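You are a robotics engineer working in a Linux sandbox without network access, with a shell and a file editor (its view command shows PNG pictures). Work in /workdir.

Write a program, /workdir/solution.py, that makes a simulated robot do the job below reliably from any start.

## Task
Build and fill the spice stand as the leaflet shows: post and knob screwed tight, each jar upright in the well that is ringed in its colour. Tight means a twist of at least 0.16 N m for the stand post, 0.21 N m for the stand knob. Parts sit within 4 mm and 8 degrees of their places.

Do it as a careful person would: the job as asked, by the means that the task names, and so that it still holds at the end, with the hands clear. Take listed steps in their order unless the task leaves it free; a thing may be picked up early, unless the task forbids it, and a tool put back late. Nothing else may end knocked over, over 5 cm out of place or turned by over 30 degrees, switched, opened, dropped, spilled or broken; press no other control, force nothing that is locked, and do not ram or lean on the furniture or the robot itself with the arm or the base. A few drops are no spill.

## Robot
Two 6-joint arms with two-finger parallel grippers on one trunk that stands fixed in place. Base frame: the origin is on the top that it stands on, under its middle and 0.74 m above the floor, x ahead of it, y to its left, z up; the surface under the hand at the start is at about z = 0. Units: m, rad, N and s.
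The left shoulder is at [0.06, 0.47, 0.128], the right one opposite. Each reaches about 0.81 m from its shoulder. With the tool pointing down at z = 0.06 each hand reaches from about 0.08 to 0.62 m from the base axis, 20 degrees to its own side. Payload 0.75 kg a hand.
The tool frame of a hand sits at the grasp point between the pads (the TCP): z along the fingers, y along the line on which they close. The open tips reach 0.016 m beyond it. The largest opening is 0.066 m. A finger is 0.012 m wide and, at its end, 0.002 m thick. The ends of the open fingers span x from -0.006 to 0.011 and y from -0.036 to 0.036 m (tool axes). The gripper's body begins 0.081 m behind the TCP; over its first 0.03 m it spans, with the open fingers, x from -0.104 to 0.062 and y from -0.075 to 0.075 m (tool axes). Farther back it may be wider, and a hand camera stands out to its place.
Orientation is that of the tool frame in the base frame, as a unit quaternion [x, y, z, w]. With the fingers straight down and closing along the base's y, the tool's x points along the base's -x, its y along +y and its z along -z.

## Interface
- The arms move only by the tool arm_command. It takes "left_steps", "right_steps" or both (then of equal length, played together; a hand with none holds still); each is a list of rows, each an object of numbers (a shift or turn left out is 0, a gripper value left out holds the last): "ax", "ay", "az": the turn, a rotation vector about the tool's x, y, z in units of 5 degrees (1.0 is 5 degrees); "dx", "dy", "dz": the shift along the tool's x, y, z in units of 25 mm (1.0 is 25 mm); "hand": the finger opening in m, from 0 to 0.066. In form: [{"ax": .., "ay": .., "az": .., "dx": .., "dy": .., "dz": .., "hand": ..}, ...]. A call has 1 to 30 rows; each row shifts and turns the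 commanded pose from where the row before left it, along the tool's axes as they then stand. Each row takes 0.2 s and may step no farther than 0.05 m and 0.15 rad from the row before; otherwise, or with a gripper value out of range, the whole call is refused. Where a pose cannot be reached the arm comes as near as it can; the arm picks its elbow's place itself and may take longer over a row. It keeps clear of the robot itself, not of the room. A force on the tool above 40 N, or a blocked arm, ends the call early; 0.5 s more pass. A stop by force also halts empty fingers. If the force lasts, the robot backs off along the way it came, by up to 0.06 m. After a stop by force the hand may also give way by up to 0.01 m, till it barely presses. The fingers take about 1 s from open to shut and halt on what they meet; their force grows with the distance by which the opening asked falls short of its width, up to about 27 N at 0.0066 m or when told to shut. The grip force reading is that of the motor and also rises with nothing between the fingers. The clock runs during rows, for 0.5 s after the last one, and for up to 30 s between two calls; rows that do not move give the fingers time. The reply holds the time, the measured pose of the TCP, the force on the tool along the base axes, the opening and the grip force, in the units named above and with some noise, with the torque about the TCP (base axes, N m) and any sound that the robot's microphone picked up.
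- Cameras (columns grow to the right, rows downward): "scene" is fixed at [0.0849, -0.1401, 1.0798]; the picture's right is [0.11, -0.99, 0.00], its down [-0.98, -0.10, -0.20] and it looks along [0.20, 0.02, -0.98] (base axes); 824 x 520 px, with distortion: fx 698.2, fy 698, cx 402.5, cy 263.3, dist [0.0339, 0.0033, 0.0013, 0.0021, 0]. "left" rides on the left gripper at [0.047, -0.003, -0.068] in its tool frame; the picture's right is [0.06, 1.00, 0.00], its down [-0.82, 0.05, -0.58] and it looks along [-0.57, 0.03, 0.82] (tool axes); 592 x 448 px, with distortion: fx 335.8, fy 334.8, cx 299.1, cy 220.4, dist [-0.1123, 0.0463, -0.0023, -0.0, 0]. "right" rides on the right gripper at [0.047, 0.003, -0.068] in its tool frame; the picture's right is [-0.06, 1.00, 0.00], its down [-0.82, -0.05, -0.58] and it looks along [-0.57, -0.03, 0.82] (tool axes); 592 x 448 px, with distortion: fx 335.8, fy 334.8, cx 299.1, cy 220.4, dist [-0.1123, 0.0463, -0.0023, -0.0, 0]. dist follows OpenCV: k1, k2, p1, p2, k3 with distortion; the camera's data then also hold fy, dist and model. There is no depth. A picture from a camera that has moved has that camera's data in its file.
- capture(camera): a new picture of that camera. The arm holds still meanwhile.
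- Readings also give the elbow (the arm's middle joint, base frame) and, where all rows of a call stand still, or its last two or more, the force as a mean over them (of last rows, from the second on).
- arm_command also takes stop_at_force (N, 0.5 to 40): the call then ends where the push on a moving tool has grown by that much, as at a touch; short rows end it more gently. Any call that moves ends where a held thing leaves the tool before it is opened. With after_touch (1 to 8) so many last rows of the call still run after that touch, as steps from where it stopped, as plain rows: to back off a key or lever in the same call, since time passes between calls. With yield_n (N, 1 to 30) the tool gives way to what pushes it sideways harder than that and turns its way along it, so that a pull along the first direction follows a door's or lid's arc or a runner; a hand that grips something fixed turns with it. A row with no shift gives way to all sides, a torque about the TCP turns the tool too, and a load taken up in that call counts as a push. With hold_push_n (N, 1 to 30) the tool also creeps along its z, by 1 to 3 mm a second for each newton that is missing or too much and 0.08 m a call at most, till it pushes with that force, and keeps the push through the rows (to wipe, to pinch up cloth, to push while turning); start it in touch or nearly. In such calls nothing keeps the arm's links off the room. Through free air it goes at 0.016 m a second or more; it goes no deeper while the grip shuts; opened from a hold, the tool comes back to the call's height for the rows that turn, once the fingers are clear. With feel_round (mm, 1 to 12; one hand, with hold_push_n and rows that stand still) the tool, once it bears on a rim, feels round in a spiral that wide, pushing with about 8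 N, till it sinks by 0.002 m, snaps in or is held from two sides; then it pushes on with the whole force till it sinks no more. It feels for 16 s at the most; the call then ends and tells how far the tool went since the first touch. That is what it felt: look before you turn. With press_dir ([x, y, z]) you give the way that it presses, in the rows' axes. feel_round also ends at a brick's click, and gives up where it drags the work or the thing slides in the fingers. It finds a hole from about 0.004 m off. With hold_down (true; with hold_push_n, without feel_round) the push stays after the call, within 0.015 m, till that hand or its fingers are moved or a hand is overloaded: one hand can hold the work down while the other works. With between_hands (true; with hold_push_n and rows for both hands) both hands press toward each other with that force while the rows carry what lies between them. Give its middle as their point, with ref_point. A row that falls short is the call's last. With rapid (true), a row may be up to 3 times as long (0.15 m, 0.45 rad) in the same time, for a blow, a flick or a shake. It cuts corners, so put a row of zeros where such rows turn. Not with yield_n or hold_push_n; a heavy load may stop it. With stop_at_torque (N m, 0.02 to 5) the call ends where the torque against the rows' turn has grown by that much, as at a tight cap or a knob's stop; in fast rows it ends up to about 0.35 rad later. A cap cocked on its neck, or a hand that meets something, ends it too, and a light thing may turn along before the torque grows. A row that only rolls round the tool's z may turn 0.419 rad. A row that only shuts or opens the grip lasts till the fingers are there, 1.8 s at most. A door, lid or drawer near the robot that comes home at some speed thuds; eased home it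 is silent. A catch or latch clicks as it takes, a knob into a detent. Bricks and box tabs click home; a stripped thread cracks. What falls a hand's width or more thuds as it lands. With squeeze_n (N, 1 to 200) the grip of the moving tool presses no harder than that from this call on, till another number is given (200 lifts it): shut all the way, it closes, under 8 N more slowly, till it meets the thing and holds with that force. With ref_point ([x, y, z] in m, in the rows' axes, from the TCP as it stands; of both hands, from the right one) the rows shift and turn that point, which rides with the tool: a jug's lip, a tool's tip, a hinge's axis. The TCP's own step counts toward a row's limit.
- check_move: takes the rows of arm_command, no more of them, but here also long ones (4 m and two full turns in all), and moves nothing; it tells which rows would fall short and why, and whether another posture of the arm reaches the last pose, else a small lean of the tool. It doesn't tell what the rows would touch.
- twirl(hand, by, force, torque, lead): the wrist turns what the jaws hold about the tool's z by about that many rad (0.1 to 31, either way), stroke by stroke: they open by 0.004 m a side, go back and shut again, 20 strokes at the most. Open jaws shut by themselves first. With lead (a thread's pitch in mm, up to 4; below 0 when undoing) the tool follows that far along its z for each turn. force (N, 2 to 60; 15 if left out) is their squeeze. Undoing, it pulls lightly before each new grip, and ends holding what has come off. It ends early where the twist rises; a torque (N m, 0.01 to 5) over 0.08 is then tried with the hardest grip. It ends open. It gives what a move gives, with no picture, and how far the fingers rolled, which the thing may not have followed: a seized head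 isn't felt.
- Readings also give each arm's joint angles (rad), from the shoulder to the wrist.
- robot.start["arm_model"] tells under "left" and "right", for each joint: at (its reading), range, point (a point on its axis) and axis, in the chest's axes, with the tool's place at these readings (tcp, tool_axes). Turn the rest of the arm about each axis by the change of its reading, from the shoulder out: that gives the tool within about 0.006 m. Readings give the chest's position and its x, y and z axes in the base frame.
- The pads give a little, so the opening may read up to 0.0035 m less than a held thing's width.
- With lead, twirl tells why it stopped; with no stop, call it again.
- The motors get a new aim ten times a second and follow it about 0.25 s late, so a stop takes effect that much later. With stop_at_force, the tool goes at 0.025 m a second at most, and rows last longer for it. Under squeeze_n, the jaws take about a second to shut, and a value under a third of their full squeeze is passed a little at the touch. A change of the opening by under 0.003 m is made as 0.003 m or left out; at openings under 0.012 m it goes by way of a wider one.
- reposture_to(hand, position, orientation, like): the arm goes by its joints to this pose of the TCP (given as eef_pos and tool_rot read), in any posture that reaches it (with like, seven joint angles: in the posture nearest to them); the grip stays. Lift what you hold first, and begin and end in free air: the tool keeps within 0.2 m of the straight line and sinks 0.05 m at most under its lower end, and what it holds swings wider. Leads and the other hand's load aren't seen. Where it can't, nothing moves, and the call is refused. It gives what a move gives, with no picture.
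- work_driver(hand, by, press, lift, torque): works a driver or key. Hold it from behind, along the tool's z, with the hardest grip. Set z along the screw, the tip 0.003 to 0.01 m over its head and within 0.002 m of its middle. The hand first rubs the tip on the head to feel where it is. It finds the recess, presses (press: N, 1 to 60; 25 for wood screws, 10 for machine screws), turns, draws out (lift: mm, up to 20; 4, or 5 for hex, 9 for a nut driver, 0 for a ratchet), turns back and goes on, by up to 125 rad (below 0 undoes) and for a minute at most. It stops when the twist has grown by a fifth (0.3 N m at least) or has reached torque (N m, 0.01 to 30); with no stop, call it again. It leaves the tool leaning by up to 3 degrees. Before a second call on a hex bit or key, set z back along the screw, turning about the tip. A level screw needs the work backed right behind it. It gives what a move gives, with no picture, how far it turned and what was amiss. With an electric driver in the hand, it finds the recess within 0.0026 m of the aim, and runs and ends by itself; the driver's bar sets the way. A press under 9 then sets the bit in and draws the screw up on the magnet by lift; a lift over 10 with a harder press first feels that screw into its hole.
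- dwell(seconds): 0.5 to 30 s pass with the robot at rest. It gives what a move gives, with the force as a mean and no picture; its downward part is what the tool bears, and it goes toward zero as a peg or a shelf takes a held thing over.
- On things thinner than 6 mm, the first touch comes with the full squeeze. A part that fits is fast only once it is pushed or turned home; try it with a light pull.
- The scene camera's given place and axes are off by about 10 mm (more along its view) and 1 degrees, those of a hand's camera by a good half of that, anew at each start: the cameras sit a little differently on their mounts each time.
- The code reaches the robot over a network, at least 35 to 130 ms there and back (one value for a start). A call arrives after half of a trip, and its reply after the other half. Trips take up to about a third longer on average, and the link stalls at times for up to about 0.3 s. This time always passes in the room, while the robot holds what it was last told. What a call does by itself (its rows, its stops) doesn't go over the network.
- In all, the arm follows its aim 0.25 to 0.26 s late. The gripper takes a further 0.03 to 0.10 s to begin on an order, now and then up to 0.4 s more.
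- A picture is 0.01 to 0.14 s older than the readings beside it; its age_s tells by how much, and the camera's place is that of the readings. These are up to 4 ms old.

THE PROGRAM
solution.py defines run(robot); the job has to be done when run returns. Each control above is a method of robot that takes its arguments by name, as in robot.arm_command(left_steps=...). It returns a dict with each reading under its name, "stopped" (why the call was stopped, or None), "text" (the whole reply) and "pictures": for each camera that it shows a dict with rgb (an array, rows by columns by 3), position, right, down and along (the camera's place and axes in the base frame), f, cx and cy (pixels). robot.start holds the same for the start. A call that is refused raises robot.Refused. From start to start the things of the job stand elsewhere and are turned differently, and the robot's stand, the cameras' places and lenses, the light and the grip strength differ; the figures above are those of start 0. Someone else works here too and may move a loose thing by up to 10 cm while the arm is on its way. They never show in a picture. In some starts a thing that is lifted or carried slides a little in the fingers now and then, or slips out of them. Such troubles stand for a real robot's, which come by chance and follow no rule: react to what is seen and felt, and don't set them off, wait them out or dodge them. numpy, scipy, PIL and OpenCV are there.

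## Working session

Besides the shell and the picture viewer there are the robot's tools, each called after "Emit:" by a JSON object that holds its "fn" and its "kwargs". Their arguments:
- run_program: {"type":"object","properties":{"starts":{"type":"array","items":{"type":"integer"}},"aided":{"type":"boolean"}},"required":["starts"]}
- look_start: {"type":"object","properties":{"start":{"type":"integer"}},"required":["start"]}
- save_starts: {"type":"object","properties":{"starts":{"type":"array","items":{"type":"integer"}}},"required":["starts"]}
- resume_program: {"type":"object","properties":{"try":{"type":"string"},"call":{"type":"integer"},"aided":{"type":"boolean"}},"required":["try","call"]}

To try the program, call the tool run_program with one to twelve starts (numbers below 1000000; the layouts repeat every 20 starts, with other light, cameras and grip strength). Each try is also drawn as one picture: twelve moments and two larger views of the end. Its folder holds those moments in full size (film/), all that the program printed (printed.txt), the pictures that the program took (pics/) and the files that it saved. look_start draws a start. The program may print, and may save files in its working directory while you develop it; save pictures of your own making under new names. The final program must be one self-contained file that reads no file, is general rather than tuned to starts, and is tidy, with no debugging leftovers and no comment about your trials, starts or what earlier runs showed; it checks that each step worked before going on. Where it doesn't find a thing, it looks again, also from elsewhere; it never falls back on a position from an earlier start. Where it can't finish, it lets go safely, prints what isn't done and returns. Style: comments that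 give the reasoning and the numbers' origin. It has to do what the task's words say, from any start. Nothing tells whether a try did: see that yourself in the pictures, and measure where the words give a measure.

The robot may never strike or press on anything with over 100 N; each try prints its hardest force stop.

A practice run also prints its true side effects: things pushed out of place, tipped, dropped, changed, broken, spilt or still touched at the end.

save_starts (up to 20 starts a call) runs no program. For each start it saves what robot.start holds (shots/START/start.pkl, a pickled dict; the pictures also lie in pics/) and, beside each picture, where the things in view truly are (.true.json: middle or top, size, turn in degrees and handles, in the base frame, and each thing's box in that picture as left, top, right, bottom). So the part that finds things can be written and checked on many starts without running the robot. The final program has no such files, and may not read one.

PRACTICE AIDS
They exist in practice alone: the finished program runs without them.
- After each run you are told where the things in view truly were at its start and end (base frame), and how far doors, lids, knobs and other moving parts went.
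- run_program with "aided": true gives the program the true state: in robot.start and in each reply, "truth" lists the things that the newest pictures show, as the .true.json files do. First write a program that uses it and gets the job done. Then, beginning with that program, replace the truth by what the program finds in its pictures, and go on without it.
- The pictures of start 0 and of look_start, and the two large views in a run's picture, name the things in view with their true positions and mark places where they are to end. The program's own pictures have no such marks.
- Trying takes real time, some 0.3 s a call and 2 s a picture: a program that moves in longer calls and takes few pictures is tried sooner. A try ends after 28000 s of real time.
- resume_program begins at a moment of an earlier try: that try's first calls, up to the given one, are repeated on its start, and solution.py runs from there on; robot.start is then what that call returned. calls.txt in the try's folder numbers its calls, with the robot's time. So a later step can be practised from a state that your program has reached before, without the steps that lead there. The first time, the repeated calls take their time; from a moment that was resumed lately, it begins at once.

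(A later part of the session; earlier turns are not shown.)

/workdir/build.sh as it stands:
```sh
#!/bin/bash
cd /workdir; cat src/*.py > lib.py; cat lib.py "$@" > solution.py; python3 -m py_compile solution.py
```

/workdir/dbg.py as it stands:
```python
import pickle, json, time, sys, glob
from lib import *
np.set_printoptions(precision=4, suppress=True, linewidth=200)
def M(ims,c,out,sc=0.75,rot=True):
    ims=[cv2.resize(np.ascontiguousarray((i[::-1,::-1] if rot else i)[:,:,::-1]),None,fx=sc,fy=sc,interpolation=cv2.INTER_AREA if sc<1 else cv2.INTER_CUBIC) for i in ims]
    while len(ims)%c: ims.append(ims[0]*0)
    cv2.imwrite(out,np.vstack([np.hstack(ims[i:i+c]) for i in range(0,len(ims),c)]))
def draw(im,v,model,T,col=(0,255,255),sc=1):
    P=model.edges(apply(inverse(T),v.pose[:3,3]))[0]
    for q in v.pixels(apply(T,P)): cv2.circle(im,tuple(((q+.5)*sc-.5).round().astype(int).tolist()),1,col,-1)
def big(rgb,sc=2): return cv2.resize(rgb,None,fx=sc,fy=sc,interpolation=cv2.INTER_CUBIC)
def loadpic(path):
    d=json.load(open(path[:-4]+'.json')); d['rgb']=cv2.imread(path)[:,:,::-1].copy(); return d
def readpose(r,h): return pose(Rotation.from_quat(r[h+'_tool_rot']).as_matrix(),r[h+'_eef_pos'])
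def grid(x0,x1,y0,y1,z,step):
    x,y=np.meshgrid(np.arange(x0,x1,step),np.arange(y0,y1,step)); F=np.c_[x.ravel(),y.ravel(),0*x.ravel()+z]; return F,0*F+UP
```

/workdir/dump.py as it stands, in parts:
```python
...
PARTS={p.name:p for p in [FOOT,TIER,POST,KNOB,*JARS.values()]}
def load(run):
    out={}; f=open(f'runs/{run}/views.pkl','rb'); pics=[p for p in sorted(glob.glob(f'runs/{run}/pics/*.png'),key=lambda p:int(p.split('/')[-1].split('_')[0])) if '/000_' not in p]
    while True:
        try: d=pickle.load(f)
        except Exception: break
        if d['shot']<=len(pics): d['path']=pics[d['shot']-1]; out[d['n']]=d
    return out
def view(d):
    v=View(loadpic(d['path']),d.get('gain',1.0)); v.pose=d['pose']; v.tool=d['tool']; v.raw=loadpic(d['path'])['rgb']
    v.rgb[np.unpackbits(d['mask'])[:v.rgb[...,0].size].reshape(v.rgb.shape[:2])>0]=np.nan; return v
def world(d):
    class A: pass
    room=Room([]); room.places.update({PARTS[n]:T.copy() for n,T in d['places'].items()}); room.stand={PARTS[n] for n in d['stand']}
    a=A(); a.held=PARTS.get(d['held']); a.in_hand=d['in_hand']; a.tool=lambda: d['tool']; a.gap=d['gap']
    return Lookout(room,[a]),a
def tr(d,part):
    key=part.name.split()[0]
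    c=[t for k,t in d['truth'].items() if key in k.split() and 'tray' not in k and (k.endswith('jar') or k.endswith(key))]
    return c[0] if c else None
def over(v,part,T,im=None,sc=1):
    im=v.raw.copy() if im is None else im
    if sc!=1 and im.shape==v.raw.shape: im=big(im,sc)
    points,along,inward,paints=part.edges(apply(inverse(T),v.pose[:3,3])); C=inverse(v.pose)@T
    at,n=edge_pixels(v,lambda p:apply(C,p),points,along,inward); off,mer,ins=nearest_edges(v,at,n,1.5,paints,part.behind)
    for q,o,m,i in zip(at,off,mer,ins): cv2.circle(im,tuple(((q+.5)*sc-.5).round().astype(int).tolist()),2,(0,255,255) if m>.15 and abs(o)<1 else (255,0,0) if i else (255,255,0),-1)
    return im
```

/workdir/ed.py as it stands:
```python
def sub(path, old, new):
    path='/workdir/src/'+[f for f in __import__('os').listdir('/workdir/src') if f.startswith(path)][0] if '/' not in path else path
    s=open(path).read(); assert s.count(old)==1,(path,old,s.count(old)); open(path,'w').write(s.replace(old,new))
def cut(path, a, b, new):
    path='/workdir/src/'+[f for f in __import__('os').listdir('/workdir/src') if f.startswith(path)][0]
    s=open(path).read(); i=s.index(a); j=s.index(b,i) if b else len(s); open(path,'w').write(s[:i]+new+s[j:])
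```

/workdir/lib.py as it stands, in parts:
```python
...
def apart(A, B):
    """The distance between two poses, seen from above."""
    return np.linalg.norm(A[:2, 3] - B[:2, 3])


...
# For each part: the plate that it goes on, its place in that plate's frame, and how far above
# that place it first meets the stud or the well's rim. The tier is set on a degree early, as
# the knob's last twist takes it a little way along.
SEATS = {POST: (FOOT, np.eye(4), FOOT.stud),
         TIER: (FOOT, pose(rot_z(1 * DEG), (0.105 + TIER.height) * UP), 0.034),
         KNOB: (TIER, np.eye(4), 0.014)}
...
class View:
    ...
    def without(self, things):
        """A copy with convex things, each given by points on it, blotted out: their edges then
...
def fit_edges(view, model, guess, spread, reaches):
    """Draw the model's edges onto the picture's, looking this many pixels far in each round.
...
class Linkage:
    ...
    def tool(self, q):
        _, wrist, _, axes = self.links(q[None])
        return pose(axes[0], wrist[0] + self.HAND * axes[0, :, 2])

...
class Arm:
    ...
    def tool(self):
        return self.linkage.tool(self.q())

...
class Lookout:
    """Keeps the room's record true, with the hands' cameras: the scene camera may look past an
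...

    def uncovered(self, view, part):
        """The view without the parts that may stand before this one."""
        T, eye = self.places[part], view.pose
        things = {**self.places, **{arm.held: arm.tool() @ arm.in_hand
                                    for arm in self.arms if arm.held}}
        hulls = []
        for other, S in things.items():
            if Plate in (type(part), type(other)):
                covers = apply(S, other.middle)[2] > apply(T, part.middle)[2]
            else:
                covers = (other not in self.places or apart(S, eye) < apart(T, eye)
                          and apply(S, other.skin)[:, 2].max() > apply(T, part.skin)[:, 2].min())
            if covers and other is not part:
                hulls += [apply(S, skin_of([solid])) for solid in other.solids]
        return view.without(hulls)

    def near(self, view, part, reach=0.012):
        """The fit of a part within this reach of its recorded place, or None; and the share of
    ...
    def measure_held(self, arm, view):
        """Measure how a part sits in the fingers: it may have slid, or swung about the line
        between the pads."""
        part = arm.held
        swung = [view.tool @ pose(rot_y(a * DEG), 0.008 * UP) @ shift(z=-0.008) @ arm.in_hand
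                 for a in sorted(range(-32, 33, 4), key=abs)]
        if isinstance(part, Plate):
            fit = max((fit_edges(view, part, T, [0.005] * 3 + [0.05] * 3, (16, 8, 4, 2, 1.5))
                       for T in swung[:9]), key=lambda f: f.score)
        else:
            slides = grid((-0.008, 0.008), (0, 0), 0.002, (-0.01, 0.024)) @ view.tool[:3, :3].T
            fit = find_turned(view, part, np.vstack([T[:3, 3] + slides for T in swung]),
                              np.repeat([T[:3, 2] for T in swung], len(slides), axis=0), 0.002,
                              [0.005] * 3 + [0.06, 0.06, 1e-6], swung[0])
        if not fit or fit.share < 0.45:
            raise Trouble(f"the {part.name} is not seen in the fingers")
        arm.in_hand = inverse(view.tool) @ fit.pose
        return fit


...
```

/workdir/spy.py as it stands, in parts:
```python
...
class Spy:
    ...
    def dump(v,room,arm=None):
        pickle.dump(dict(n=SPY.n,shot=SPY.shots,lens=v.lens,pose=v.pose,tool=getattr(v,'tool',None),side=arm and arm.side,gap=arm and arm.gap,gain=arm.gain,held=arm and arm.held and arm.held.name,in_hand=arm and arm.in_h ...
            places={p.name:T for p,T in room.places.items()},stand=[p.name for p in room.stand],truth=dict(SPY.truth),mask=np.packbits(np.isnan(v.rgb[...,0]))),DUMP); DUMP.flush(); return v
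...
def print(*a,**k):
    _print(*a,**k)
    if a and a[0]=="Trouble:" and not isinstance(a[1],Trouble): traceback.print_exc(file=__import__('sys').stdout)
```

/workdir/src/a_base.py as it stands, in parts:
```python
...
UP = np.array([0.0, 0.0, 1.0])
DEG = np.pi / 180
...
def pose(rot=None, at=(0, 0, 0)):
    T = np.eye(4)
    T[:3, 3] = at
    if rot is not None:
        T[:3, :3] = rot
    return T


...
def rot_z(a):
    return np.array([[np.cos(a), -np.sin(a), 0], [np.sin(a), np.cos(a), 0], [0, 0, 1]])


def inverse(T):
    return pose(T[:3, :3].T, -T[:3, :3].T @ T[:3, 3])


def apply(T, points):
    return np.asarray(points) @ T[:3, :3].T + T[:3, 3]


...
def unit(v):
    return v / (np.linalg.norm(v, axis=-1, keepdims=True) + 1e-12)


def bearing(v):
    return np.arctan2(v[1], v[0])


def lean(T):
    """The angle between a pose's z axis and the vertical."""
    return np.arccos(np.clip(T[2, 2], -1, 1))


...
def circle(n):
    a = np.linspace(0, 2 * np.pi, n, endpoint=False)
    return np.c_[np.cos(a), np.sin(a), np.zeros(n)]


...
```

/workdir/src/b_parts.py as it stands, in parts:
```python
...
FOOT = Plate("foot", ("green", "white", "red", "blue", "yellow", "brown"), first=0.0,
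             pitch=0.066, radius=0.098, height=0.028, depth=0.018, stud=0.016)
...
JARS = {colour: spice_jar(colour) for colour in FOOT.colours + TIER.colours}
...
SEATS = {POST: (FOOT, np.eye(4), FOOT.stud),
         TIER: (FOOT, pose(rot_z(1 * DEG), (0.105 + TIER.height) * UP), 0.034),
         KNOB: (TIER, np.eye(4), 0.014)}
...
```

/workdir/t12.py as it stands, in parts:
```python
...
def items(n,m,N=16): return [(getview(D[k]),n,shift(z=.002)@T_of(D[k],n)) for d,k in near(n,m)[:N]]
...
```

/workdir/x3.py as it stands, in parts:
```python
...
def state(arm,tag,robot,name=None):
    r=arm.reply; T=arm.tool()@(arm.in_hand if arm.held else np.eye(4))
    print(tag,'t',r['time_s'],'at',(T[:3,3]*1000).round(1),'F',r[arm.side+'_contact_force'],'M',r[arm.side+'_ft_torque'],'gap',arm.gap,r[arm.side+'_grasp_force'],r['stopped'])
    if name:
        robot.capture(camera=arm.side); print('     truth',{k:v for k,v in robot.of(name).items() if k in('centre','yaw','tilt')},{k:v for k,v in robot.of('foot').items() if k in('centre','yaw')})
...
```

```bash
cd /workdir && awk '/install white jar/{c++} c==2' runs/028_start139/log.txt | grep -v -E 'near (green|red|blue|yellow|brown|orange|purple|black|teal|pink|foot)' | cut -c1-150 | head -70; echo; awk '/tighten right knob|tighten left knob/{c++} c==1' runs/028_start139/log.txt | grep -E 'near|SEATED|roll -|roll [1-9]' | cut -c1-120 | head -50
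```

```text
[261 t459 cpu40] install white jar
[263 t466 cpu41] pick right white jar tilt10
      266 near knob shown 0.00 NONE
      266 near white jar shown 1.00 128 0.85 err [-4  1  1] tilt 0.3/0
      269 near white jar shown 1.00 123 0.94 err [-4  1  0] tilt 0.2/0
      271 near white jar shown 1.00 123 0.94 err [-4  1  0] tilt 0.2/0
[273 t482 cpu41] lower right right 
      277 held [11.6  0.2 61.5] [-0.176  0.005 -0.984] 72 0.81 gap 0.0384 err [-4  3  0] tilt 0.7/1
    277 sight off [-1.5  1.4 50.4] 0.7 deg F [-4.6, -5.4, -1.4]
      281 held [11.6  0.1 61.5] [-0.176  0.006 -0.984] 75 0.85 gap 0.0384 err [-4  3  0] tilt 0.5/0
    281 sight off [ 0.2  1.2 25. ] 0.5 deg F [8.4, 8.2, 0.5]
      283 held [12.1 -0.2 61.2] [-0.18   0.011 -0.984] 61 0.69 gap 0.0384 err [-3  2  0] tilt 0.6/0
    283 sight off [1.6 0.1 9.5] 0.7 deg F [-6.4, -6.3, -1.4]
      285 held [ 4.   2.5 58. ] [ 0.054 -0.042 -0.998] 60 0.62 gap 0.0384 err [-2  1  5] tilt 13.2/0
    285 sight off [-7.2 -0.5  4.8] 13.1 deg F [-8.0, -8.6, -0.2]
      287 held [ 3.   3.3 59.2] [ 0.044 -0.056 -0.997] 58 0.62 gap 0.0384 err [-4  1  3] tilt 12.8/1
    287 sight off [-7.   0.   3.8] 12.7 deg F [-0.8, 1.8, 3.3]
    call 288 arm_command t509 ["stopped in row 2 (right hand): the force on the tool changed by as much as was asked; the commanded pose now lies on t
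      289 held [ 2.8  3.5 59.4] [ 0.044 -0.058 -0.997] 60 0.62 gap 0.0384 err [-4  1  2] tilt 13.3/1
    289 sight off [-7.1 -0.3  3.8] 13.3 deg F [5.9, 5.7, 6.5]
      291 held [11.   0.3 61.6] [-0.167  0.001 -0.986] 77 0.87 gap 0.0384 err [-4  2  0] tilt 1.3/1
    291 sight off [ 3.8  3.5 42.3] 1.4 deg F [0.9, 0.3, -4.6]
      299 held [11.   0.3 61.6] [-0.167  0.001 -0.986] 77 0.87 gap 0.0384 err [-4  2  0] tilt 1.5/1
    299 sight off [-1.   1.4 22.9] 1.7 deg F [-4.3, -4.8, 0.1]
      303 held [11.   0.3 61.5] [-0.165  0.002 -0.986] 74 0.83 gap 0.0384 err [-3  3  0] tilt 1.4/1
    303 sight off [-1.7  0.7 20.4] 1.5 deg F [1.8, 1.5, 2.8]
      308 held [11.   0.3 61.6] [-0.167  0.001 -0.986] 76 0.85 gap 0.0384 err [-4  3  0] tilt 1.2/1
    308 sight off [-0.8 -1.5 21.1] 1.3 deg F [3.0, 3.3, 0.9]
      310 held [11.   0.3 61.4] [-0.162  0.001 -0.987] 78 0.88 gap 0.0384 err [-4  2  0] tilt 1.3/1
    310 sight off [-0.1  2.6 16.6] 1.4 deg F [-6.8, -9.0, -1.6]
      312 held [11.   0.3 61.6] [-0.167  0.001 -0.986] 72 0.81 gap 0.0384 err [-4  3  0] tilt 2.9/3
    312 sight off [ 3.6  5.3 45.2] 2.9 deg F [1.8, 1.9, -4.4]
      315 held [ 8.8  0.8 60.7] [-0.095 -0.012 -0.995] 69 0.78 gap 0.0384 err [-4  2  2] tilt 3.6/1
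    315 sight off [-3.1  0.5 21.9] 3.5 deg F [3.0, 2.2, 1.0]
      317 held [11.1  0.3 61.5] [-0.165  0.002 -0.986] 76 0.85 gap 0.0384 err [-4  3  1] tilt 4.9/5
    317 sight off [ 1.4 -0.5 20.2] 4.9 deg F [7.9, 10.1, -0.7]
      322 held [11.   0.3 61.6] [-0.166  0.001 -0.986] 76 0.85 gap 0.0384 err [-4  3  0] tilt 1.4/1
    322 sight off [-0.2 -0.1 24.3] 1.6 deg F [1.9, 1.8, 1.3]
      324 held [ 8.   0.5 60.7] [-0.075 -0.006 -0.997] 61 0.69 gap 0.0384 err [-4  2  1] tilt 4.3/2
    324 sight off [-1.4  0.5 13.9] 4.3 deg F [-6.9, -8.7, -2.0]
      326 held [ 6.5  0.8 60.6] [-0.044 -0.01  -0.999] 59 0.66 gap 0.0384 err [-4  2  2] tilt 6.3/1
    326 sight off [-2.7  0.9 10.4] 6.3 deg F [-3.6, -3.6, 0.7]
      328 held [ 3.7  2.8 58.7] [ 0.042 -0.046 -0.998] 63 0.67 gap 0.0384 err [-3  1  3] tilt 11.0/2
    328 sight off [-5.4 -0.1  4.2] 11.0 deg F [-7.8, -7.9, 5.4]
      330 held [ 2.   3.9 58.1] [ 0.077 -0.066 -0.995] 64 0.65 gap 0.0384 err [-3  1  3] tilt 13.3/1
    330 sight off [-6.4  0.5  4.7] 13.3 deg F [2.2, 4.0, 7.0]
      332 held [ 9.6  1.2 61.5] [-0.14  -0.016 -0.99 ] 70 0.80 gap 0.0384 err [-4  3  1] tilt 1.8/2
    332 sight off [ 2.7  4.5 40. ] 2.0 deg F [0.3, 0.5, -4.4]
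      338 held [ 7.4  1.7 60.7] [-0.073 -0.028 -0.997] 68 0.77 gap 0.0384 err [-3  2  1] tilt 2.9/1
    338 sight off [-3.7  0.  23. ] 2.9 deg F [-0.1, -1.0, 1.2]
      342 held [ 9.6  1.2 61.5] [-0.141 -0.016 -0.99 ] 79 0.90 gap 0.0384 err [-4  2  1] tilt 5.0/5
    342 sight off [ 1.3  0.2 19. ] 5.1 deg F [1.1, 2.0, 1.5]
      346 held [ 9.5  1.2 61.3] [-0.132 -0.016 -0.991] 74 0.83 gap 0.0384 err [-4  3  1] tilt 1.1/1
    346 sight off [-1.8 -0.1 24.4] 1.3 deg F [1.5, 2.6, 0.9]
      348 held [ 9.4  1.2 60.8] [-0.117 -0.019 -0.993] 73 0.84 gap 0.0384 err [-4  2  1] tilt 0.7/1
    348 sight off [-1.4 -0.5 24.2] 0.9 deg F [4.9, 6.1, -1.5]
      350 held [ 9.8  1.1 61.4] [-0.141 -0.014 -0.99 ] 65 0.74 gap 0.0384 err [-4  2  0] tilt 1.9/2
    350 sight off [ 1.7  0.5 11.9] 2.0 deg F [-7.6, -7.3, -2.5]
      352 held [ 3.   3.1 58.6] [ 0.048 -0.051 -0.998] 65 0.68 gap 0.0384 err [-3  1  3] tilt 9.7/2
    352 sight off [-6.   1.3  4. ] 9.7 deg F [-8.1, -10.3, -0.1]
      354 held [ 1.2  4.1 58.7] [ 0.075 -0.07  -0.995] 66 0.67 gap 0.0384 err [-4  2  3] tilt 11.3/1
    354 sight off [-5.8  0.6  3.9] 11.3 deg F [-1.7, -0.6, 1.3]
Trouble: the white jar doesn't go down into its place
[355 t592 cpu46] recover
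[357 t594 cpu46] free_hand right
[357 t594 cpu46] put_aside right [ 0.192 -0.071  0.   ]
      362 held [ 7.9  1.6 61.8] [-0.115 -0.025 -0.993] 84 0.95 gap 0.0384 err [-4  0  0] tilt 10.7/11
      368 near white jar shown 1.00 137 0.94 err [-4  0  0] tilt 0.1/0

      574 roll 2.44 -> 2.79 0.05 -10.1 0.0279 
      576 roll -5.60 -> -2.79 0.02 3.6 0.0519 
      577 near tier shown 0.60 137 0.99 err [-5  3  0] tilt 0.2/0 yaw -84.4/-85.0
      578 near knob shown 1.00 127 0.90 err [-4  2 -1] tilt 0.1/0
      582 near knob shown 0.74 88 0.86 err [-5  2 -1] tilt 0.6/0
      589 roll 5.43 -> 2.79 0.02 0.6 0.0283 
      591 roll -5.60 -> -2.79 0.01 2.7 0.0523 
      592 near tier shown 0.61 140 0.99 err [-5  2  0] tilt 0.2/0 yaw -83.3/-84.0
      593 near knob shown 1.00 127 0.90 err [-5  2 -1] tilt 0.2/0
      596 near knob shown 0.73 92 0.90 err [-5  2 -1] tilt 0.2/0
      603 roll 5.43 -> 2.79 0.03 -7.2 0.0285 
      605 roll -5.60 -> -2.79 0.02 2.1 0.0515 
      606 near tier shown 0.62 145 0.99 err [-4  3  0] tilt 0.3/0 yaw -81.5/-82.0
      607 near knob shown 1.00 119 0.83 err [-5  3  0] tilt 0.1/0
      610 near knob shown 0.71 94 0.94 err [-5  3  0] tilt 0.1/0
      617 roll 5.42 -> 2.79 0.06 -5.3 0.0285 
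      619 roll -5.60 -> -2.79 0.01 -1.8 0.0525 
      620 near tier shown 0.62 142 0.99 err [-5  3  0] tilt 0.2/0 yaw -80.2/-81.0
      621 near knob shown 1.00 122 0.85 err [-5  3  0] tilt 0.2/0
      625 near knob shown 0.70 90 0.91 err [-5  3 -1] tilt 0.4/0
      632 roll 5.43 -> 2.79 0.09 -10.6 0.0282 
      634 roll -5.60 -> -2.79 0.01 -3.4 0.0523 
      635 near tier shown 0.60 141 0.99 err [-5  3  0] tilt 0.2/0 yaw -79.3/-80.0
      636 near knob shown 1.00 125 0.86 err [-4  3  0] tilt 0.2/0
      639 near knob shown 0.69 91 0.93 err [-4  3 -1] tilt 0.2/0
      646 roll 5.42 -> 2.79 0.02 -7.3 0.0276 
      648 roll -5.60 -> -2.79 -0.01 2.2 0.0515 
      649 near tier shown 0.60 142 0.99 err [-4  2  0] tilt 0.2/0 yaw -77.2/-78.0
      650 near knob shown 1.00 119 0.84 err [-4  2  0] tilt 0.2/0
      653 near knob shown 0.69 84 0.88 err [-5  2  0] tilt 0.2/0
      660 roll 5.43 -> 2.79 0.03 -0.9 0.0302 
      662 roll -5.60 -> -2.80 0.04 0.6 0.0523 
      663 near tier shown 0.62 144 0.99 err [-5  2  0] tilt 0.2/0 yaw -76.7/-77.0
      664 near knob shown 1.00 125 0.87 err [-4  2  0] tilt 0.2/0
      666 near knob shown 0.67 87 0.91 err [-4  2  0] tilt 0.2/0
      673 roll 5.43 -> -0.83 -0.18 3.4 0.0303 stopped in row 12 (right hand): the torque grew by the amount asked; the c
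      683 near tier shown 0.68 159 0.99 err [-4  2  0] tilt 0.2/0 yaw -80.8/-81.0
      683 near knob shown 1.00 129 0.92 err [-5  3 -1] tilt 0.2/0
    SEATED knob ([0.316, -0.018, 0.172], 0) ([0.316, -0.017, 0.143], -81.0)
      688 near purple jar shown 0.56 76 0.85 err [-8  4  1] tilt 0.3/0
      688 near pink jar shown 0.62 97 0.94 err [-8  3  1] tilt 0.9/0
      688 near black jar shown 0.14 NONE
      688 near teal jar shown 0.62 95 0.93 err [-9  2  1] tilt 0.2/0
      688 near orange jar shown 0.00 NONE
      691 near pink jar shown 1.00 141 0.95 err [-8  2  0] tilt 0.2/0
      696 near tier shown 0.03 NONE
      699 near tier shown 0.12 28 0.97 err [-4  2  0] tilt 0.0/0 yaw -80.5/-81.0
      707 near tier shown 0.11 24 0.96 err [-4  2  0] tilt 0.0/0 yaw -80.7/-81.0
      713 near tier shown 0.12 25 0.96 err [-4  2  0] tilt 0.1/0 yaw -80.7/-81.0
      715 near tier shown 0.19 45 0.98 err [-4  2  0] tilt 0.1/0 yaw -80.8/-81.0
```

```bash
cd /workdir && ./build.sh && cat > t42.py <<'E'
from dump import *
D=load('028_start139'); ims=[]
ns=sorted(D); W=JARS['white']
for n in (277,281,283,285,315,324):
    d=D[n]; v=view(d); L,a=world(d); L.measure_held(a,v)
    im=over(v,W,v.tool@a.in_hand,sc=2); ims.append(im[200:800,300:900])
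M(ims,3,'v_a.png',0.75,False)
E
python3 t42.py
```

```text
(no output)
```

View /workdir/v_a.png

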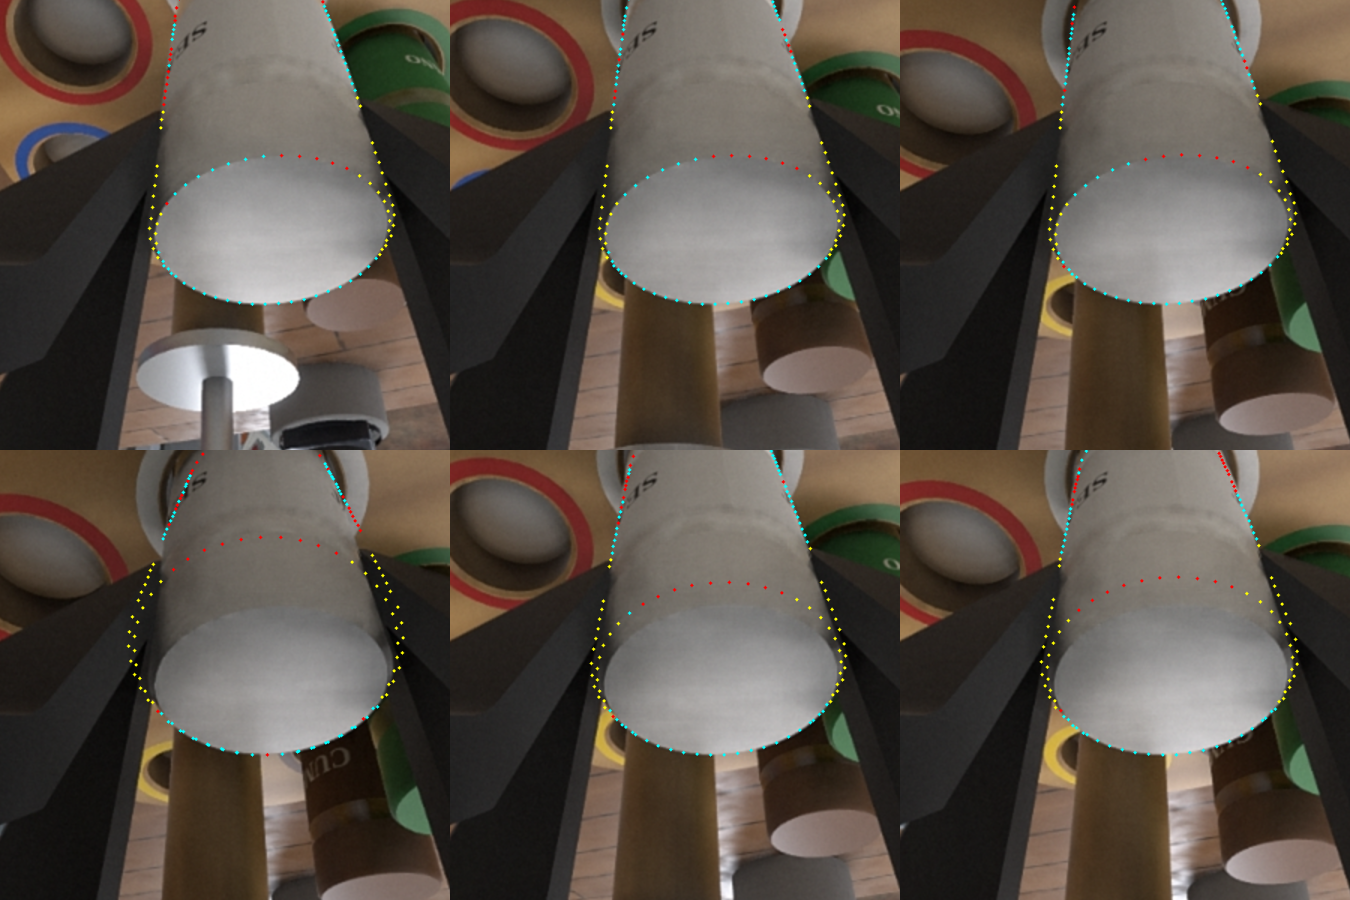

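```bash
cd /workdir && cat > t43.py <<'E'
from dump import *
import multiprocessing as mp
old=Lookout.measure_held
def variant(sp,ratio):
    def f(self,arm,view):
        part=arm.held; T=view.tool@arm.in_hand
        same=fit_edges(view,part,T,sp,(3,1.5))
        fit=old(self,arm,view)
        if same.hits*ratio>fit.hits: fit=same; arm.in_hand=inverse(view.tool)@same.pose
        return fit
    return f
V={'old':old,'a':variant([0.0005]*3+[0.005,0.005,1e-6],1.2),'b':variant([0.0003]*3+[0.003,0.003,1e-6],1.25),'c':variant([0.0005]*3+[0.005,0.005,1e-6],1.35)}
def job(run):
    D=load(run); out=[]; state={}; prev=None
    for n in sorted(D):
        d=D[n]; part=PARTS.get(d['held'])
        if not isinstance(part,Turned): prev=None; continue
        if prev is not part: state={k:d['in_hand'] for k in V}
        prev=part
        v=view(d); L,a=world(d); t=tr(d,part); plate=SEATS[part][0]
        if plate not in L.places: continue
        pf=L.near(v,plate,0.008)[0]; tp=tr(d,plate)
        row={}
        for k,f in V.items():
            a.in_hand=state[k]
            try: f(L,a,v)
            except Trouble: continue
            state[k]=a.in_hand; T=v.tool@a.in_hand
            if pf and t and tp:
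                e=apply(T,(0,0,part.height/2))-t['centre']-(apply(pf.pose,(0,0,-0.006 if plate is FOOT else -0.01))-tp['centre'])
                row[k]=np.r_[e*1000,lean(T)/DEG-t['tilt']]
        if len(row)==len(V): out.append((run,n,part.name,row))
    return out
if __name__=='__main__':
    runs=[p[5:] for p in sorted(glob.glob('runs/025_*')+glob.glob('runs/028_*'))]
    with mp.Pool(2) as P: R=sum(P.map(job,runs),[])
    pickle.dump(R,open('t43.pkl','wb'))
    for name in sorted({r[2] for r in R}):
        s=f'{name:11s} n={sum(r[2]==name for r in R):3d}'
        for k in V:
            E=np.array([r[3][k] for r in R if r[2]==name]); xy=np.hypot(E[:,0],E[:,1])
            s+=f' | {k} xy {np.sqrt((xy**2).mean()):.1f}/{xy.max():.1f} z {E[:,2].std():.1f}/{abs(E[:,2]).max():.1f} t {E[:,3].std():.1f}/{abs(E[:,3]).max():.0f}'
        print(s)
E
time OMP_NUM_THREADS=1 python3 t43.py
```

```text
black jar   n= 62 | old xy 1.3/2.1 z 0.4/0.8 t 0.4/1 | a xy 1.3/2.0 z 0.4/0.8 t 0.4/1 | b xy 1.3/2.0 z 0.4/0.8 t 0.4/1 | c xy 1.3/2.0 z 0.4/0.8 t 0.4/1
blue jar    n= 77 | old xy 1.3/2.2 z 0.3/1.1 t 0.2/1 | a xy 1.3/2.2 z 0.3/1.1 t 0.3/1 | b xy 1.3/2.2 z 0.3/1.1 t 0.3/1 | c xy 1.3/2.2 z 0.3/1.1 t 0.3/1
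brown jar   n= 69 | old xy 1.4/2.7 z 0.4/1.3 t 0.3/1 | a xy 1.4/2.7 z 0.4/1.3 t 0.3/1 | b xy 1.3/2.7 z 0.4/1.3 t 0.4/1 | c xy 1.4/2.7 z 0.4/1.3 t 0.3/1
green jar   n= 81 | old xy 1.4/3.9 z 0.5/2.3 t 0.3/1 | a xy 1.3/3.9 z 0.5/2.2 t 0.4/1 | b xy 1.3/3.9 z 0.5/2.3 t 0.4/1 | c xy 1.3/3.9 z 0.5/2.2 t 0.4/1
knob        n= 66 | old xy 0.6/1.4 z 0.3/1.1 t 0.3/1 | a xy 0.6/1.4 z 0.3/1.3 t 0.4/1 | b xy 0.6/1.4 z 0.3/1.1 t 0.6/2 | c xy 0.6/1.4 z 0.3/1.3 t 0.4/1
orange jar  n= 63 | old xy 1.3/2.0 z 0.4/1.0 t 0.5/1 | a xy 1.3/2.0 z 0.4/1.0 t 0.5/1 | b xy 1.2/2.0 z 0.4/1.0 t 0.4/1 | c xy 1.3/2.0 z 0.4/1.0 t 0.5/1
pink jar    n= 64 | old xy 1.3/2.7 z 0.5/1.8 t 0.4/1 | a xy 1.3/2.7 z 0.5/1.8 t 0.4/1 | b xy 1.3/2.7 z 0.5/1.8 t 0.4/1 | c xy 1.3/2.7 z 0.5/1.8 t 0.4/1
post        n= 83 | old xy 0.5/2.1 z 0.3/0.8 t 0.6/1 | a xy 0.5/2.1 z 0.3/0.8 t 0.5/1 | b xy 0.6/2.0 z 0.3/0.9 t 0.5/1 | c xy 0.5/2.1 z 0.3/1.0 t 0.5/1
purple jar  n= 59 | old xy 1.1/2.5 z 0.3/0.9 t 0.3/1 | a xy 1.1/2.5 z 0.3/0.9 t 0.4/1 | b xy 1.1/2.4 z 0.3/1.0 t 0.4/1 | c xy 1.1/2.5 z 0.3/0.9 t 0.4/1
red jar     n= 75 | old xy 1.4/3.0 z 0.5/2.8 t 0.4/1 | a xy 1.4/3.0 z 0.5/2.8 t 0.4/1 | b xy 1.4/3.0 z 0.5/2.7 t 0.4/1 | c xy 1.4/3.0 z 0.5/2.8 t 0.4/1
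teal jar    n= 70 | old xy 1.2/2.5 z 0.4/1.1 t 0.4/1 | a xy 1.2/2.5 z 0.4/1.1 t 0.4/1 | b xy 1.2/2.4 z 0.5/2.0 t 0.4/1 | c xy 1.2/2.5 z 0.5/1.8 t 0.4/1
white jar   n=150 | old xy 1.3/4.5 z 1.1/4.1 t 3.9/13 | a xy 1.3/4.6 z 0.9/3.8 t 2.7/12 | b xy 1.3/4.7 z 0.7/3.7 t 2.2/13 | c xy 1.3/4.6 z 0.6/2.8 t 2.0/11
yellow jar  n= 72 | old xy 1.3/2.2 z 0.4/1.6 t 0.4/1 | a xy 1.3/2.2 z 0.4/1.6 t 0.4/1 | b xy 1.2/2.2 z 0.4/1.6 t 0.4/1 | c xy 1.3/2.2 z 0.4/1.6 t 0.4/1
real	1m49.621s
user	3m22.921s
sys	0m0.901s
```

```bash
cd /workdir && python3 - <<'E'
import pickle,numpy as np
R=[r for r in pickle.load(open('t43.pkl','rb')) if r[2]=='white jar']
for run in sorted({r[0] for r in R}):
    for k in ('old','c'):
        print(run,f'{k:3s}',' '.join(f'{r[3][k][3]:.0f}' for r in R if r[0]==run))
E
```

```text
025_start120 old 0 -0 1 6 0
025_start120 c   0 -1 1 0 0
025_start121 old 0 0 0 1 1
025_start121 c   -0 0 0 0 0
025_start122 old 0 1 -1 1 10 11 0 1 -1 3 10 10 1 -0 -0 -0
025_start122 c   0 0 -0 -0 2 2 0 0 -0 0 10 10 10 8 -0 -0
025_start123 old 0 -0 0 0 0 0 0
025_start123 c   0 -0 0 0 0 0 0
025_start124 old -0 -1 -0 1 5 11 11 1 -1 -1 1 2
025_start124 c   -0 -0 -0 0 0 0 -1 1 -2 -1 -1 0
025_start125 old 0 -1 0 -0 0 1
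025_start125 c   0 -1 1 -0 0 0
025_start126 old -0 0 -0 -1 1
025_start126 c   -1 0 -0 -1 -1
025_start127 old -0 -1 0 1 1
025_start127 c   -0 -1 1 1 1
028_start134 old -0 -0 1 1 1
028_start134 c   -1 -0 1 1 0
028_start135 old 1 -0 1 1
028_start135 c   0 -0 1 1
028_start136 old -0 -0 1 0 1
028_start136 c   -0 -0 0 0 1
028_start137 old -1 0 0 0
028_start137 c   -1 0 0 0
028_start138 old -1 0 0 1 1
028_start138 c   -1 0 0 1 1
028_start139 old -0 0 1 13 12 12 0 0 0 0 0 -0 3 -0 0 2 5 9 12 -0 2 -0 0 -0 -0 8 10 -0 0 0 6 10 13 1 0 0 4 12 12 -0 0 0 0 11 11 1 -1 0 9 -0
028_start139 c   -0 1 0 1 -0 -0 1 1 0 0 0 -0 0 -0 0 -0 1 -0 1 0 -0 -1 0 -0 -1 -1 1 -0 0 0 1 0 0 0 0 0 0 0 -0 -1 0 0 0 1 -0 -0 0 0 0 1
028_start148 old -0 -1 0 0
028_start148 c   -1 -1 0 0
028_start149 old -0 -0 0 0 7 11 11 1 0 0 6 -0
028_start149 c   -0 -0 0 0 0 0 11 11 0 0 0 -2
```

```bash
cd /workdir && cat > t44.py <<'E'
from dump import *
import multiprocessing as mp
from t43 import old,variant
W=JARS['white']
def lip(L,v,rin):
    plate,place,depth=SEATS[W]; c=apply(L.places[plate]@place,depth*UP); e=unit((v.pose[:3,3]-c)*(1,1,0))
    half=(circle(12)@rot_z(bearing(e)-np.pi/2).T)[:7]
    return v.without(c+np.vstack([r*half[i:i+2] for r in (rin,0.045)]) for i in range(6))
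def masked(f,rin):
    return lambda L,a,v: f(L,a,lip(L,v,rin))
c=variant([0.0005]*3+[0.005,0.005,1e-6],1.35)
V={'old':old,'m18':masked(old,0.018),'m21':masked(old,0.021),'c18':masked(c,0.018),'c21':masked(c,0.021)}
def job(run):
    D=load(run); out={k:[] for k in V}; state={}; prev=None
    for n in sorted(D):
        d=D[n]; part=PARTS.get(d['held'])
        if part is not W: prev=None; continue
        if prev is not part: state={k:d['in_hand'] for k in V}
        prev=part
        v=view(d); L,a=world(d); t=tr(d,part)
        for k,f in V.items():
            a.in_hand=state[k]
            try: fit=f(L,a,v)
            except Trouble: out[k].append('X'); continue
            state[k]=a.in_hand; out[k].append(f"{abs(lean(fit.pose)/DEG-t['tilt']):.0f}")
    return run,out
if __name__=='__main__':
    runs=[p[5:] for p in sorted(glob.glob('runs/025_*')+glob.glob('runs/028_*'))]
    with mp.Pool(2) as P:
        for run,out in P.map(job,runs):
            print(run[-3:],' | '.join(k+': '+''.join(x if len(x)==1 else '#' for x in out[k]) for k in out))
    ims=[]
    for run,k in (('025_start122',10),('028_start149',6),('028_start139',4)):
        D=load(run); d=[D[n] for n in sorted(D) if D[n]['held']=='white jar'][k]; v=view(d); L,a=world(d); old(L,a,v)
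        ims.append(over(v,W,v.tool@a.in_hand,sc=2)[:700,300:900])
    M(ims,3,'v_a.png',0.75,False)
E
time OMP_NUM_THREADS=1 python3 t44.py
```

```text
120 old: 00160 | m18: 00111 | m21: 00360 | c18: 01111 | c21: 01111
121 old: 00011 | m18: 00111 | m21: 00011 | c18: 00101 | c21: 00001
122 old: 0111##0113##1000 | m18: 0100131101900000 | m21: 0100100001101110 | c18: 0000222222331100 | c21: 0000220000111111
123 old: 0000000 | m18: 0011110 | m21: 0010110 | c18: 0001110 | c21: 0000000
124 old: 01015##11112 | m18: 010110012110 | m21: 005610012110 | c18: 000000013445 | c21: 000000001001
125 old: 010001 | m18: 011011 | m21: 011011 | c18: 011011 | c21: 011010
126 old: 00011 | m18: 00010 | m21: 00110 | c18: 10000 | c21: 10000
127 old: 01011 | m18: 01111 | m21: 01111 | c18: 01111 | c21: 01111
134 old: 00111 | m18: 00111 | m21: 00110 | c18: 10111 | c21: 10110
135 old: 01011 | m18: 01011 | m21: 01011 | c18: 00011 | c21: 00011
136 old: 00101 | m18: 00110 | m21: 00110 | c18: 00111 | c21: 00111
137 old: 01000 | m18: 00000 | m21: 00001 | c18: 00000 | c21: 00000
138 old: 10011 | m18: 10111 | m21: 10311 | c18: 10111 | c21: 10111
139 old: 0001###000000300259#0200008#0006##1004##0000##11090 | m18: 001110001111000127000203100#01110001110001011001110 | m21: 000110000021030001000000000001010113110004111011110 | c18: 001110011101000101010000000100010010110001111001112 | c21: 001010011000000001010010011100010010000001111000001
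148 old: 0100 | m18: 0100 | m21: 0100 | c18: 1100 | c21: 1100
149 old: 00007##10060 | m18: 000110001101 | m21: 000010#16001 | c18: 000000002221 | c21: 000000055553
real	1m0.468s
user	1m31.549s
sys	0m0.248s
```

View /workdir/v_a.png

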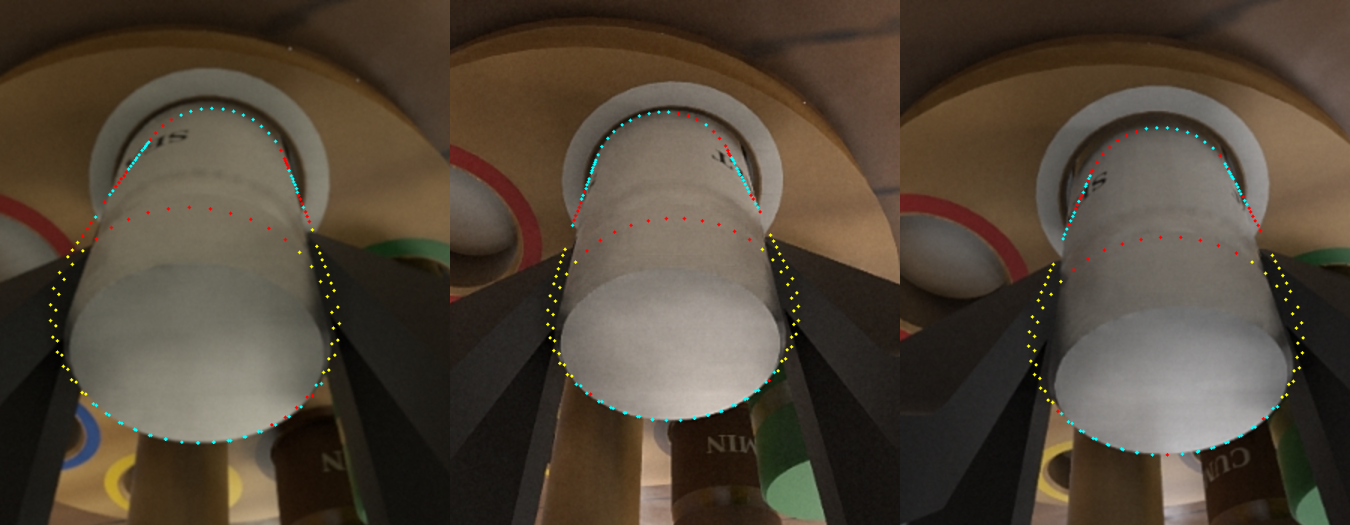

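```bash
cd /workdir && cp lib.py lib_old.py && python3 - <<'E'
from ed import *
sub('g_','''    def uncovered(self, view, part):
        """The view without the parts that may stand before this one."""
        T, eye = self.places[part], view.pose
        things = {**self.places, **{arm.held: arm.tool() @ arm.in_hand
                                    for arm in self.arms if arm.held}}
        hulls = []
''','''    def lip(self, view, part):
        """The near half of the white jar's well, in convex pieces. That jar alone is painted
        down to its bottom edge, and a fit would take the well's lip for that edge."""
        if part is not JARS["white"]:
            return []
        well = apply(self.places[FOOT], FOOT.wells["white"])
        out = circle(12) @ rot_z(bearing(view.pose[:3, 3] - well) - np.pi / 2).T
        return [well + np.vstack([0.019 * out[i:i + 2], 0.045 * out[i:i + 2]]) for i in range(6)]

    def uncovered(self, view, part):
        """The view without what may stand before this part."""
        T, eye = self.places[part], view.pose
        things = {**self.places, **{arm.held: arm.tool() @ arm.in_hand
                                    for arm in self.arms if arm.held}}
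        hulls = self.lip(view, part)
''')
sub('g_','''        part = arm.held
        swung = [''','''        part = arm.held
        view = view.without(self.lip(view, part))
        swung = [''')
sub('g_','''                              [0.005] * 3 + [0.06, 0.06, 1e-6], swung[0])
''','''                              [0.005] * 3 + [0.06, 0.06, 1e-6], swung[0])
            # Faint rims let a fit stray in depth, so a change needs a quarter more edges met.
            kept = fit_edges(view, part, swung[0], [0.0005] * 3 + [0.005, 0.005, 1e-6], (3, 1.5))
            fit = kept if fit and fit.hits < 1.25 * kept.hits else fit
''')
sub('b_','''The tier is set on a degree early, as
# the knob's last twist takes it a little way along.''','''The tier is set on a little early, as
# the knob's last twist takes it up to 5 degrees along.''')
sub('b_','rot_z(1 * DEG)','rot_z(2.5 * DEG)')
E
./build.sh; cat > t45.py <<'E'
from dump import *
import multiprocessing as mp
W=JARS['white']; lip=Lookout.lip
def job(run):
    D=load(run); out=''; seat={0:[],1:[]}; prev=None
    for n in sorted(D):
        d=D[n]; part=PARTS.get(d['held']); t=tr(d,W)
        if part is W:
            if prev is not part: state=d['in_hand']
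            v=view(d); L,a=world(d); a.in_hand=state
            try: fit=L.measure_held(a,v); state=a.in_hand; out+=f"{min(9,abs(lean(fit.pose)/DEG-t['tilt'])):.0f}"
            except Trouble: out+='X'
        elif 'white jar' in d['places'] and not part and apart(d['places']['white jar'],d['places']['foot'])<0.08 and (len(seat[0])<3 or n>max(D)-400 and len(seat[0])<8):
            v=view(d); L,a=world(d); r=[]
            for k in (0,1):
                Lookout.lip=lip if k else lambda *a:[]
                r.append(L.near(v,W,0.006))
            if r[0][1]>0.4:
                for k in (0,1): f=r[k][0]; seat[k].append(f'{f.hits}/{f.share:.2f}/{lean(f.pose)/DEG:.0f}' if f else 'NONE')
        prev=part
    return run,out,seat
if __name__=='__main__':
    runs=[p[5:] for p in sorted(glob.glob('runs/025_*')+glob.glob('runs/028_*'))]
    with mp.Pool(2) as P:
        for run,out,seat in P.map(job,runs): print(run[-3:],out,'\n    ',*seat[0][:6],'\n    ',*seat[1][:6])
E
time OMP_NUM_THREADS=1 python3 t45.py
```

```text
120 01111 
     114/0.78/0 34/0.71/1 58/0.77/0 49/0.80/2 68/0.81/2 NONE 
     87/0.91/1 NONE 58/0.77/0 41/0.85/0 53/0.98/1 NONE
121 00001 
     113/0.77/0 83/0.73/1 63/0.93/1 55/0.73/0 44/0.86/0 62/0.73/2 
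     84/0.87/1 78/0.91/1 63/0.93/1 55/0.73/0 41/0.89/0 54/0.96/0
122 0000222222331000 
     129/0.86/0 66/0.90/0 55/0.79/2 61/0.95/3 NONE NONE 
     81/0.82/1 66/0.90/0 37/0.80/0 46/0.94/1 NONE NONE
123 0001110 
     96/0.86/1 81/0.65/1 60/0.70/0 68/0.93/0 73/0.81/2 NONE 
     77/0.83/1 76/0.82/1 57/0.69/0 68/0.93/0 60/0.90/1 NONE
124 000000999999 
     110/0.75/1 64/0.73/0 38/0.75/1 63/0.91/2 NONE NONE 
     82/0.85/1 61/0.84/0 32/0.91/1 51/0.94/0 NONE NONE
125 011011 
     116/0.77/1 82/0.66/1 64/0.86/1 58/0.75/0 68/0.89/0 66/0.75/3 
     88/0.83/1 78/0.90/1 64/0.86/1 58/0.75/0 66/0.89/0 56/0.89/1
126 10001 
     115/0.77/1 49/0.63/1 81/0.63/1 67/0.86/0 NONE 66/0.75/4 
     82/0.85/1 48/0.89/1 77/0.86/1 67/0.86/0 30/0.62/0 56/0.97/1
127 01111 
     114/0.78/1 64/0.85/0 60/0.90/2 NONE NONE NONE 
     85/0.88/1 64/0.85/0 52/0.98/1 NONE NONE NONE
134 10111 
     110/0.75/1 86/0.69/1 77/0.72/1 68/0.80/3 NONE NONE 
     87/0.85/1 80/0.80/1 73/0.73/1 53/0.96/1 NONE NONE
135 00011 
     118/0.81/1 70/0.95/0 64/0.84/2 66/0.92/0 66/0.77/2 NONE 
     89/0.92/1 70/0.95/0 47/0.89/0 51/0.89/1 55/0.89/1 NONE
136 00111 
     109/0.75/0 59/0.86/1 NONE 77/0.85/1 58/0.88/3 NONE 
     83/0.86/1 52/0.96/0 26/0.63/0 59/0.82/1 46/0.92/1 NONE
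137 01000 
     105/0.72/0 NONE 71/0.92/0 89/0.79/1 69/0.96/2 NONE 
     81/0.85/1 NONE 71/0.92/0 80/0.84/1 55/0.98/0 NONE
138 10111 
     110/0.75/1 63/0.83/0 NONE 47/0.90/1 53/0.88/0 63/0.98/0 
     85/0.86/1 63/0.83/0 26/0.65/0 47/0.90/1 53/0.88/0 63/0.98/0
139 001010011101000101010010010100010010110001111001110 
     112/0.77/0 57/0.69/0 54/0.92/0 56/0.84/2 NONE NONE 
     83/0.85/1 48/0.76/1 36/0.90/0 48/0.92/0 NONE NONE
148 1100 
     106/0.81/1 65/0.83/0 56/0.75/0 63/0.90/3 NONE NONE 
     89/0.91/1 65/0.83/0 51/0.81/0 52/0.93/1 NONE NONE
149 000000002102 
     118/0.79/0 39/0.70/1 66/0.87/0 NONE NONE 53/0.77/1 
     88/0.85/1 39/0.97/0 66/0.87/0 NONE NONE 48/0.94/1
real	0m33.360s
user	0m57.467s
sys	0m1.228s
```

```bash
cd /workdir && cat > t46.py <<'E'
from dump import *
W=JARS['white']; D=load('025_start124'); ims=[]; state=None
ft=find_turned
import lib
def f(*a):
    r=ft(*a); print('   search',r and (r.hits,round(r.share,2),round(lean(r.pose)/DEG,1)),end=''); return r
lib.find_turned=f
for n in sorted(D):
    d=D[n]
    if d['held']!='white jar': continue
    v=view(d); L,a=world(d); a.in_hand=d['in_hand'] if state is None else state
    fit=L.measure_held(a,v); state=a.in_hand; print(n,fit.hits,round(fit.share,2),round(lean(fit.pose)/DEG,1),tr(d,W)['tilt'],(state[:3,3]*1000).round(1))
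    raw=v.raw; v=v.without(L.lip(v,W)); ims.append(over(v,W,fit.pose,sc=2)[:700,300:900])
M(ims[5:8]+ims[9:10],4,'v_a.png',0.6,False)
E
python3 t46.py
```

```text
   search (79, np.float64(0.89), np.float64(0.6))323 79 0.89 0.6 1 [12.9  0.2 63.6]
   search (70, np.float64(0.85), np.float64(0.5))341 70 0.85 0.5 1 [13.2  0.5 61.6]
   search (49, np.float64(0.83), np.float64(1.2))344 48 0.81 0.8 1 [13.4  0.3 61.5]
   search (57, np.float64(0.76), np.float64(6.2))346 47 0.78 0.1 0 [13.5  0.3 61.4]
   search (43, np.float64(0.86), np.float64(0.9))348 42 0.84 0.5 0 [13.6  0.3 61.4]
   search (38, np.float64(0.84), np.float64(0.0))350 37 0.82 0.4 0 [13.5  0.3 61.5]
   search (32, np.float64(0.73), np.float64(0.5))352 31 0.69 0.6 1 [13.3  0.4 61.3]
   search (52, np.float64(0.84), np.float64(1.1))354 43 0.72 0.7 2 [13.2  0.5 61.2]
   search (55, np.float64(0.74), np.float64(4.3))357 55 0.74 4.3 2 [ 7.2  0.  61.1]
   search (55, np.float64(0.8), np.float64(1.0))361 51 0.61 4.9 1 [ 7.1 -0.  61.1]
   search (41, np.float64(0.76), np.float64(2.0))363 38 0.68 4.8 1 [ 7.1  0.  61.1]
   search (34, np.float64(0.77), np.float64(0.5))365 32 0.65 4.7 0 [ 6.9  0.1 61.4]
```

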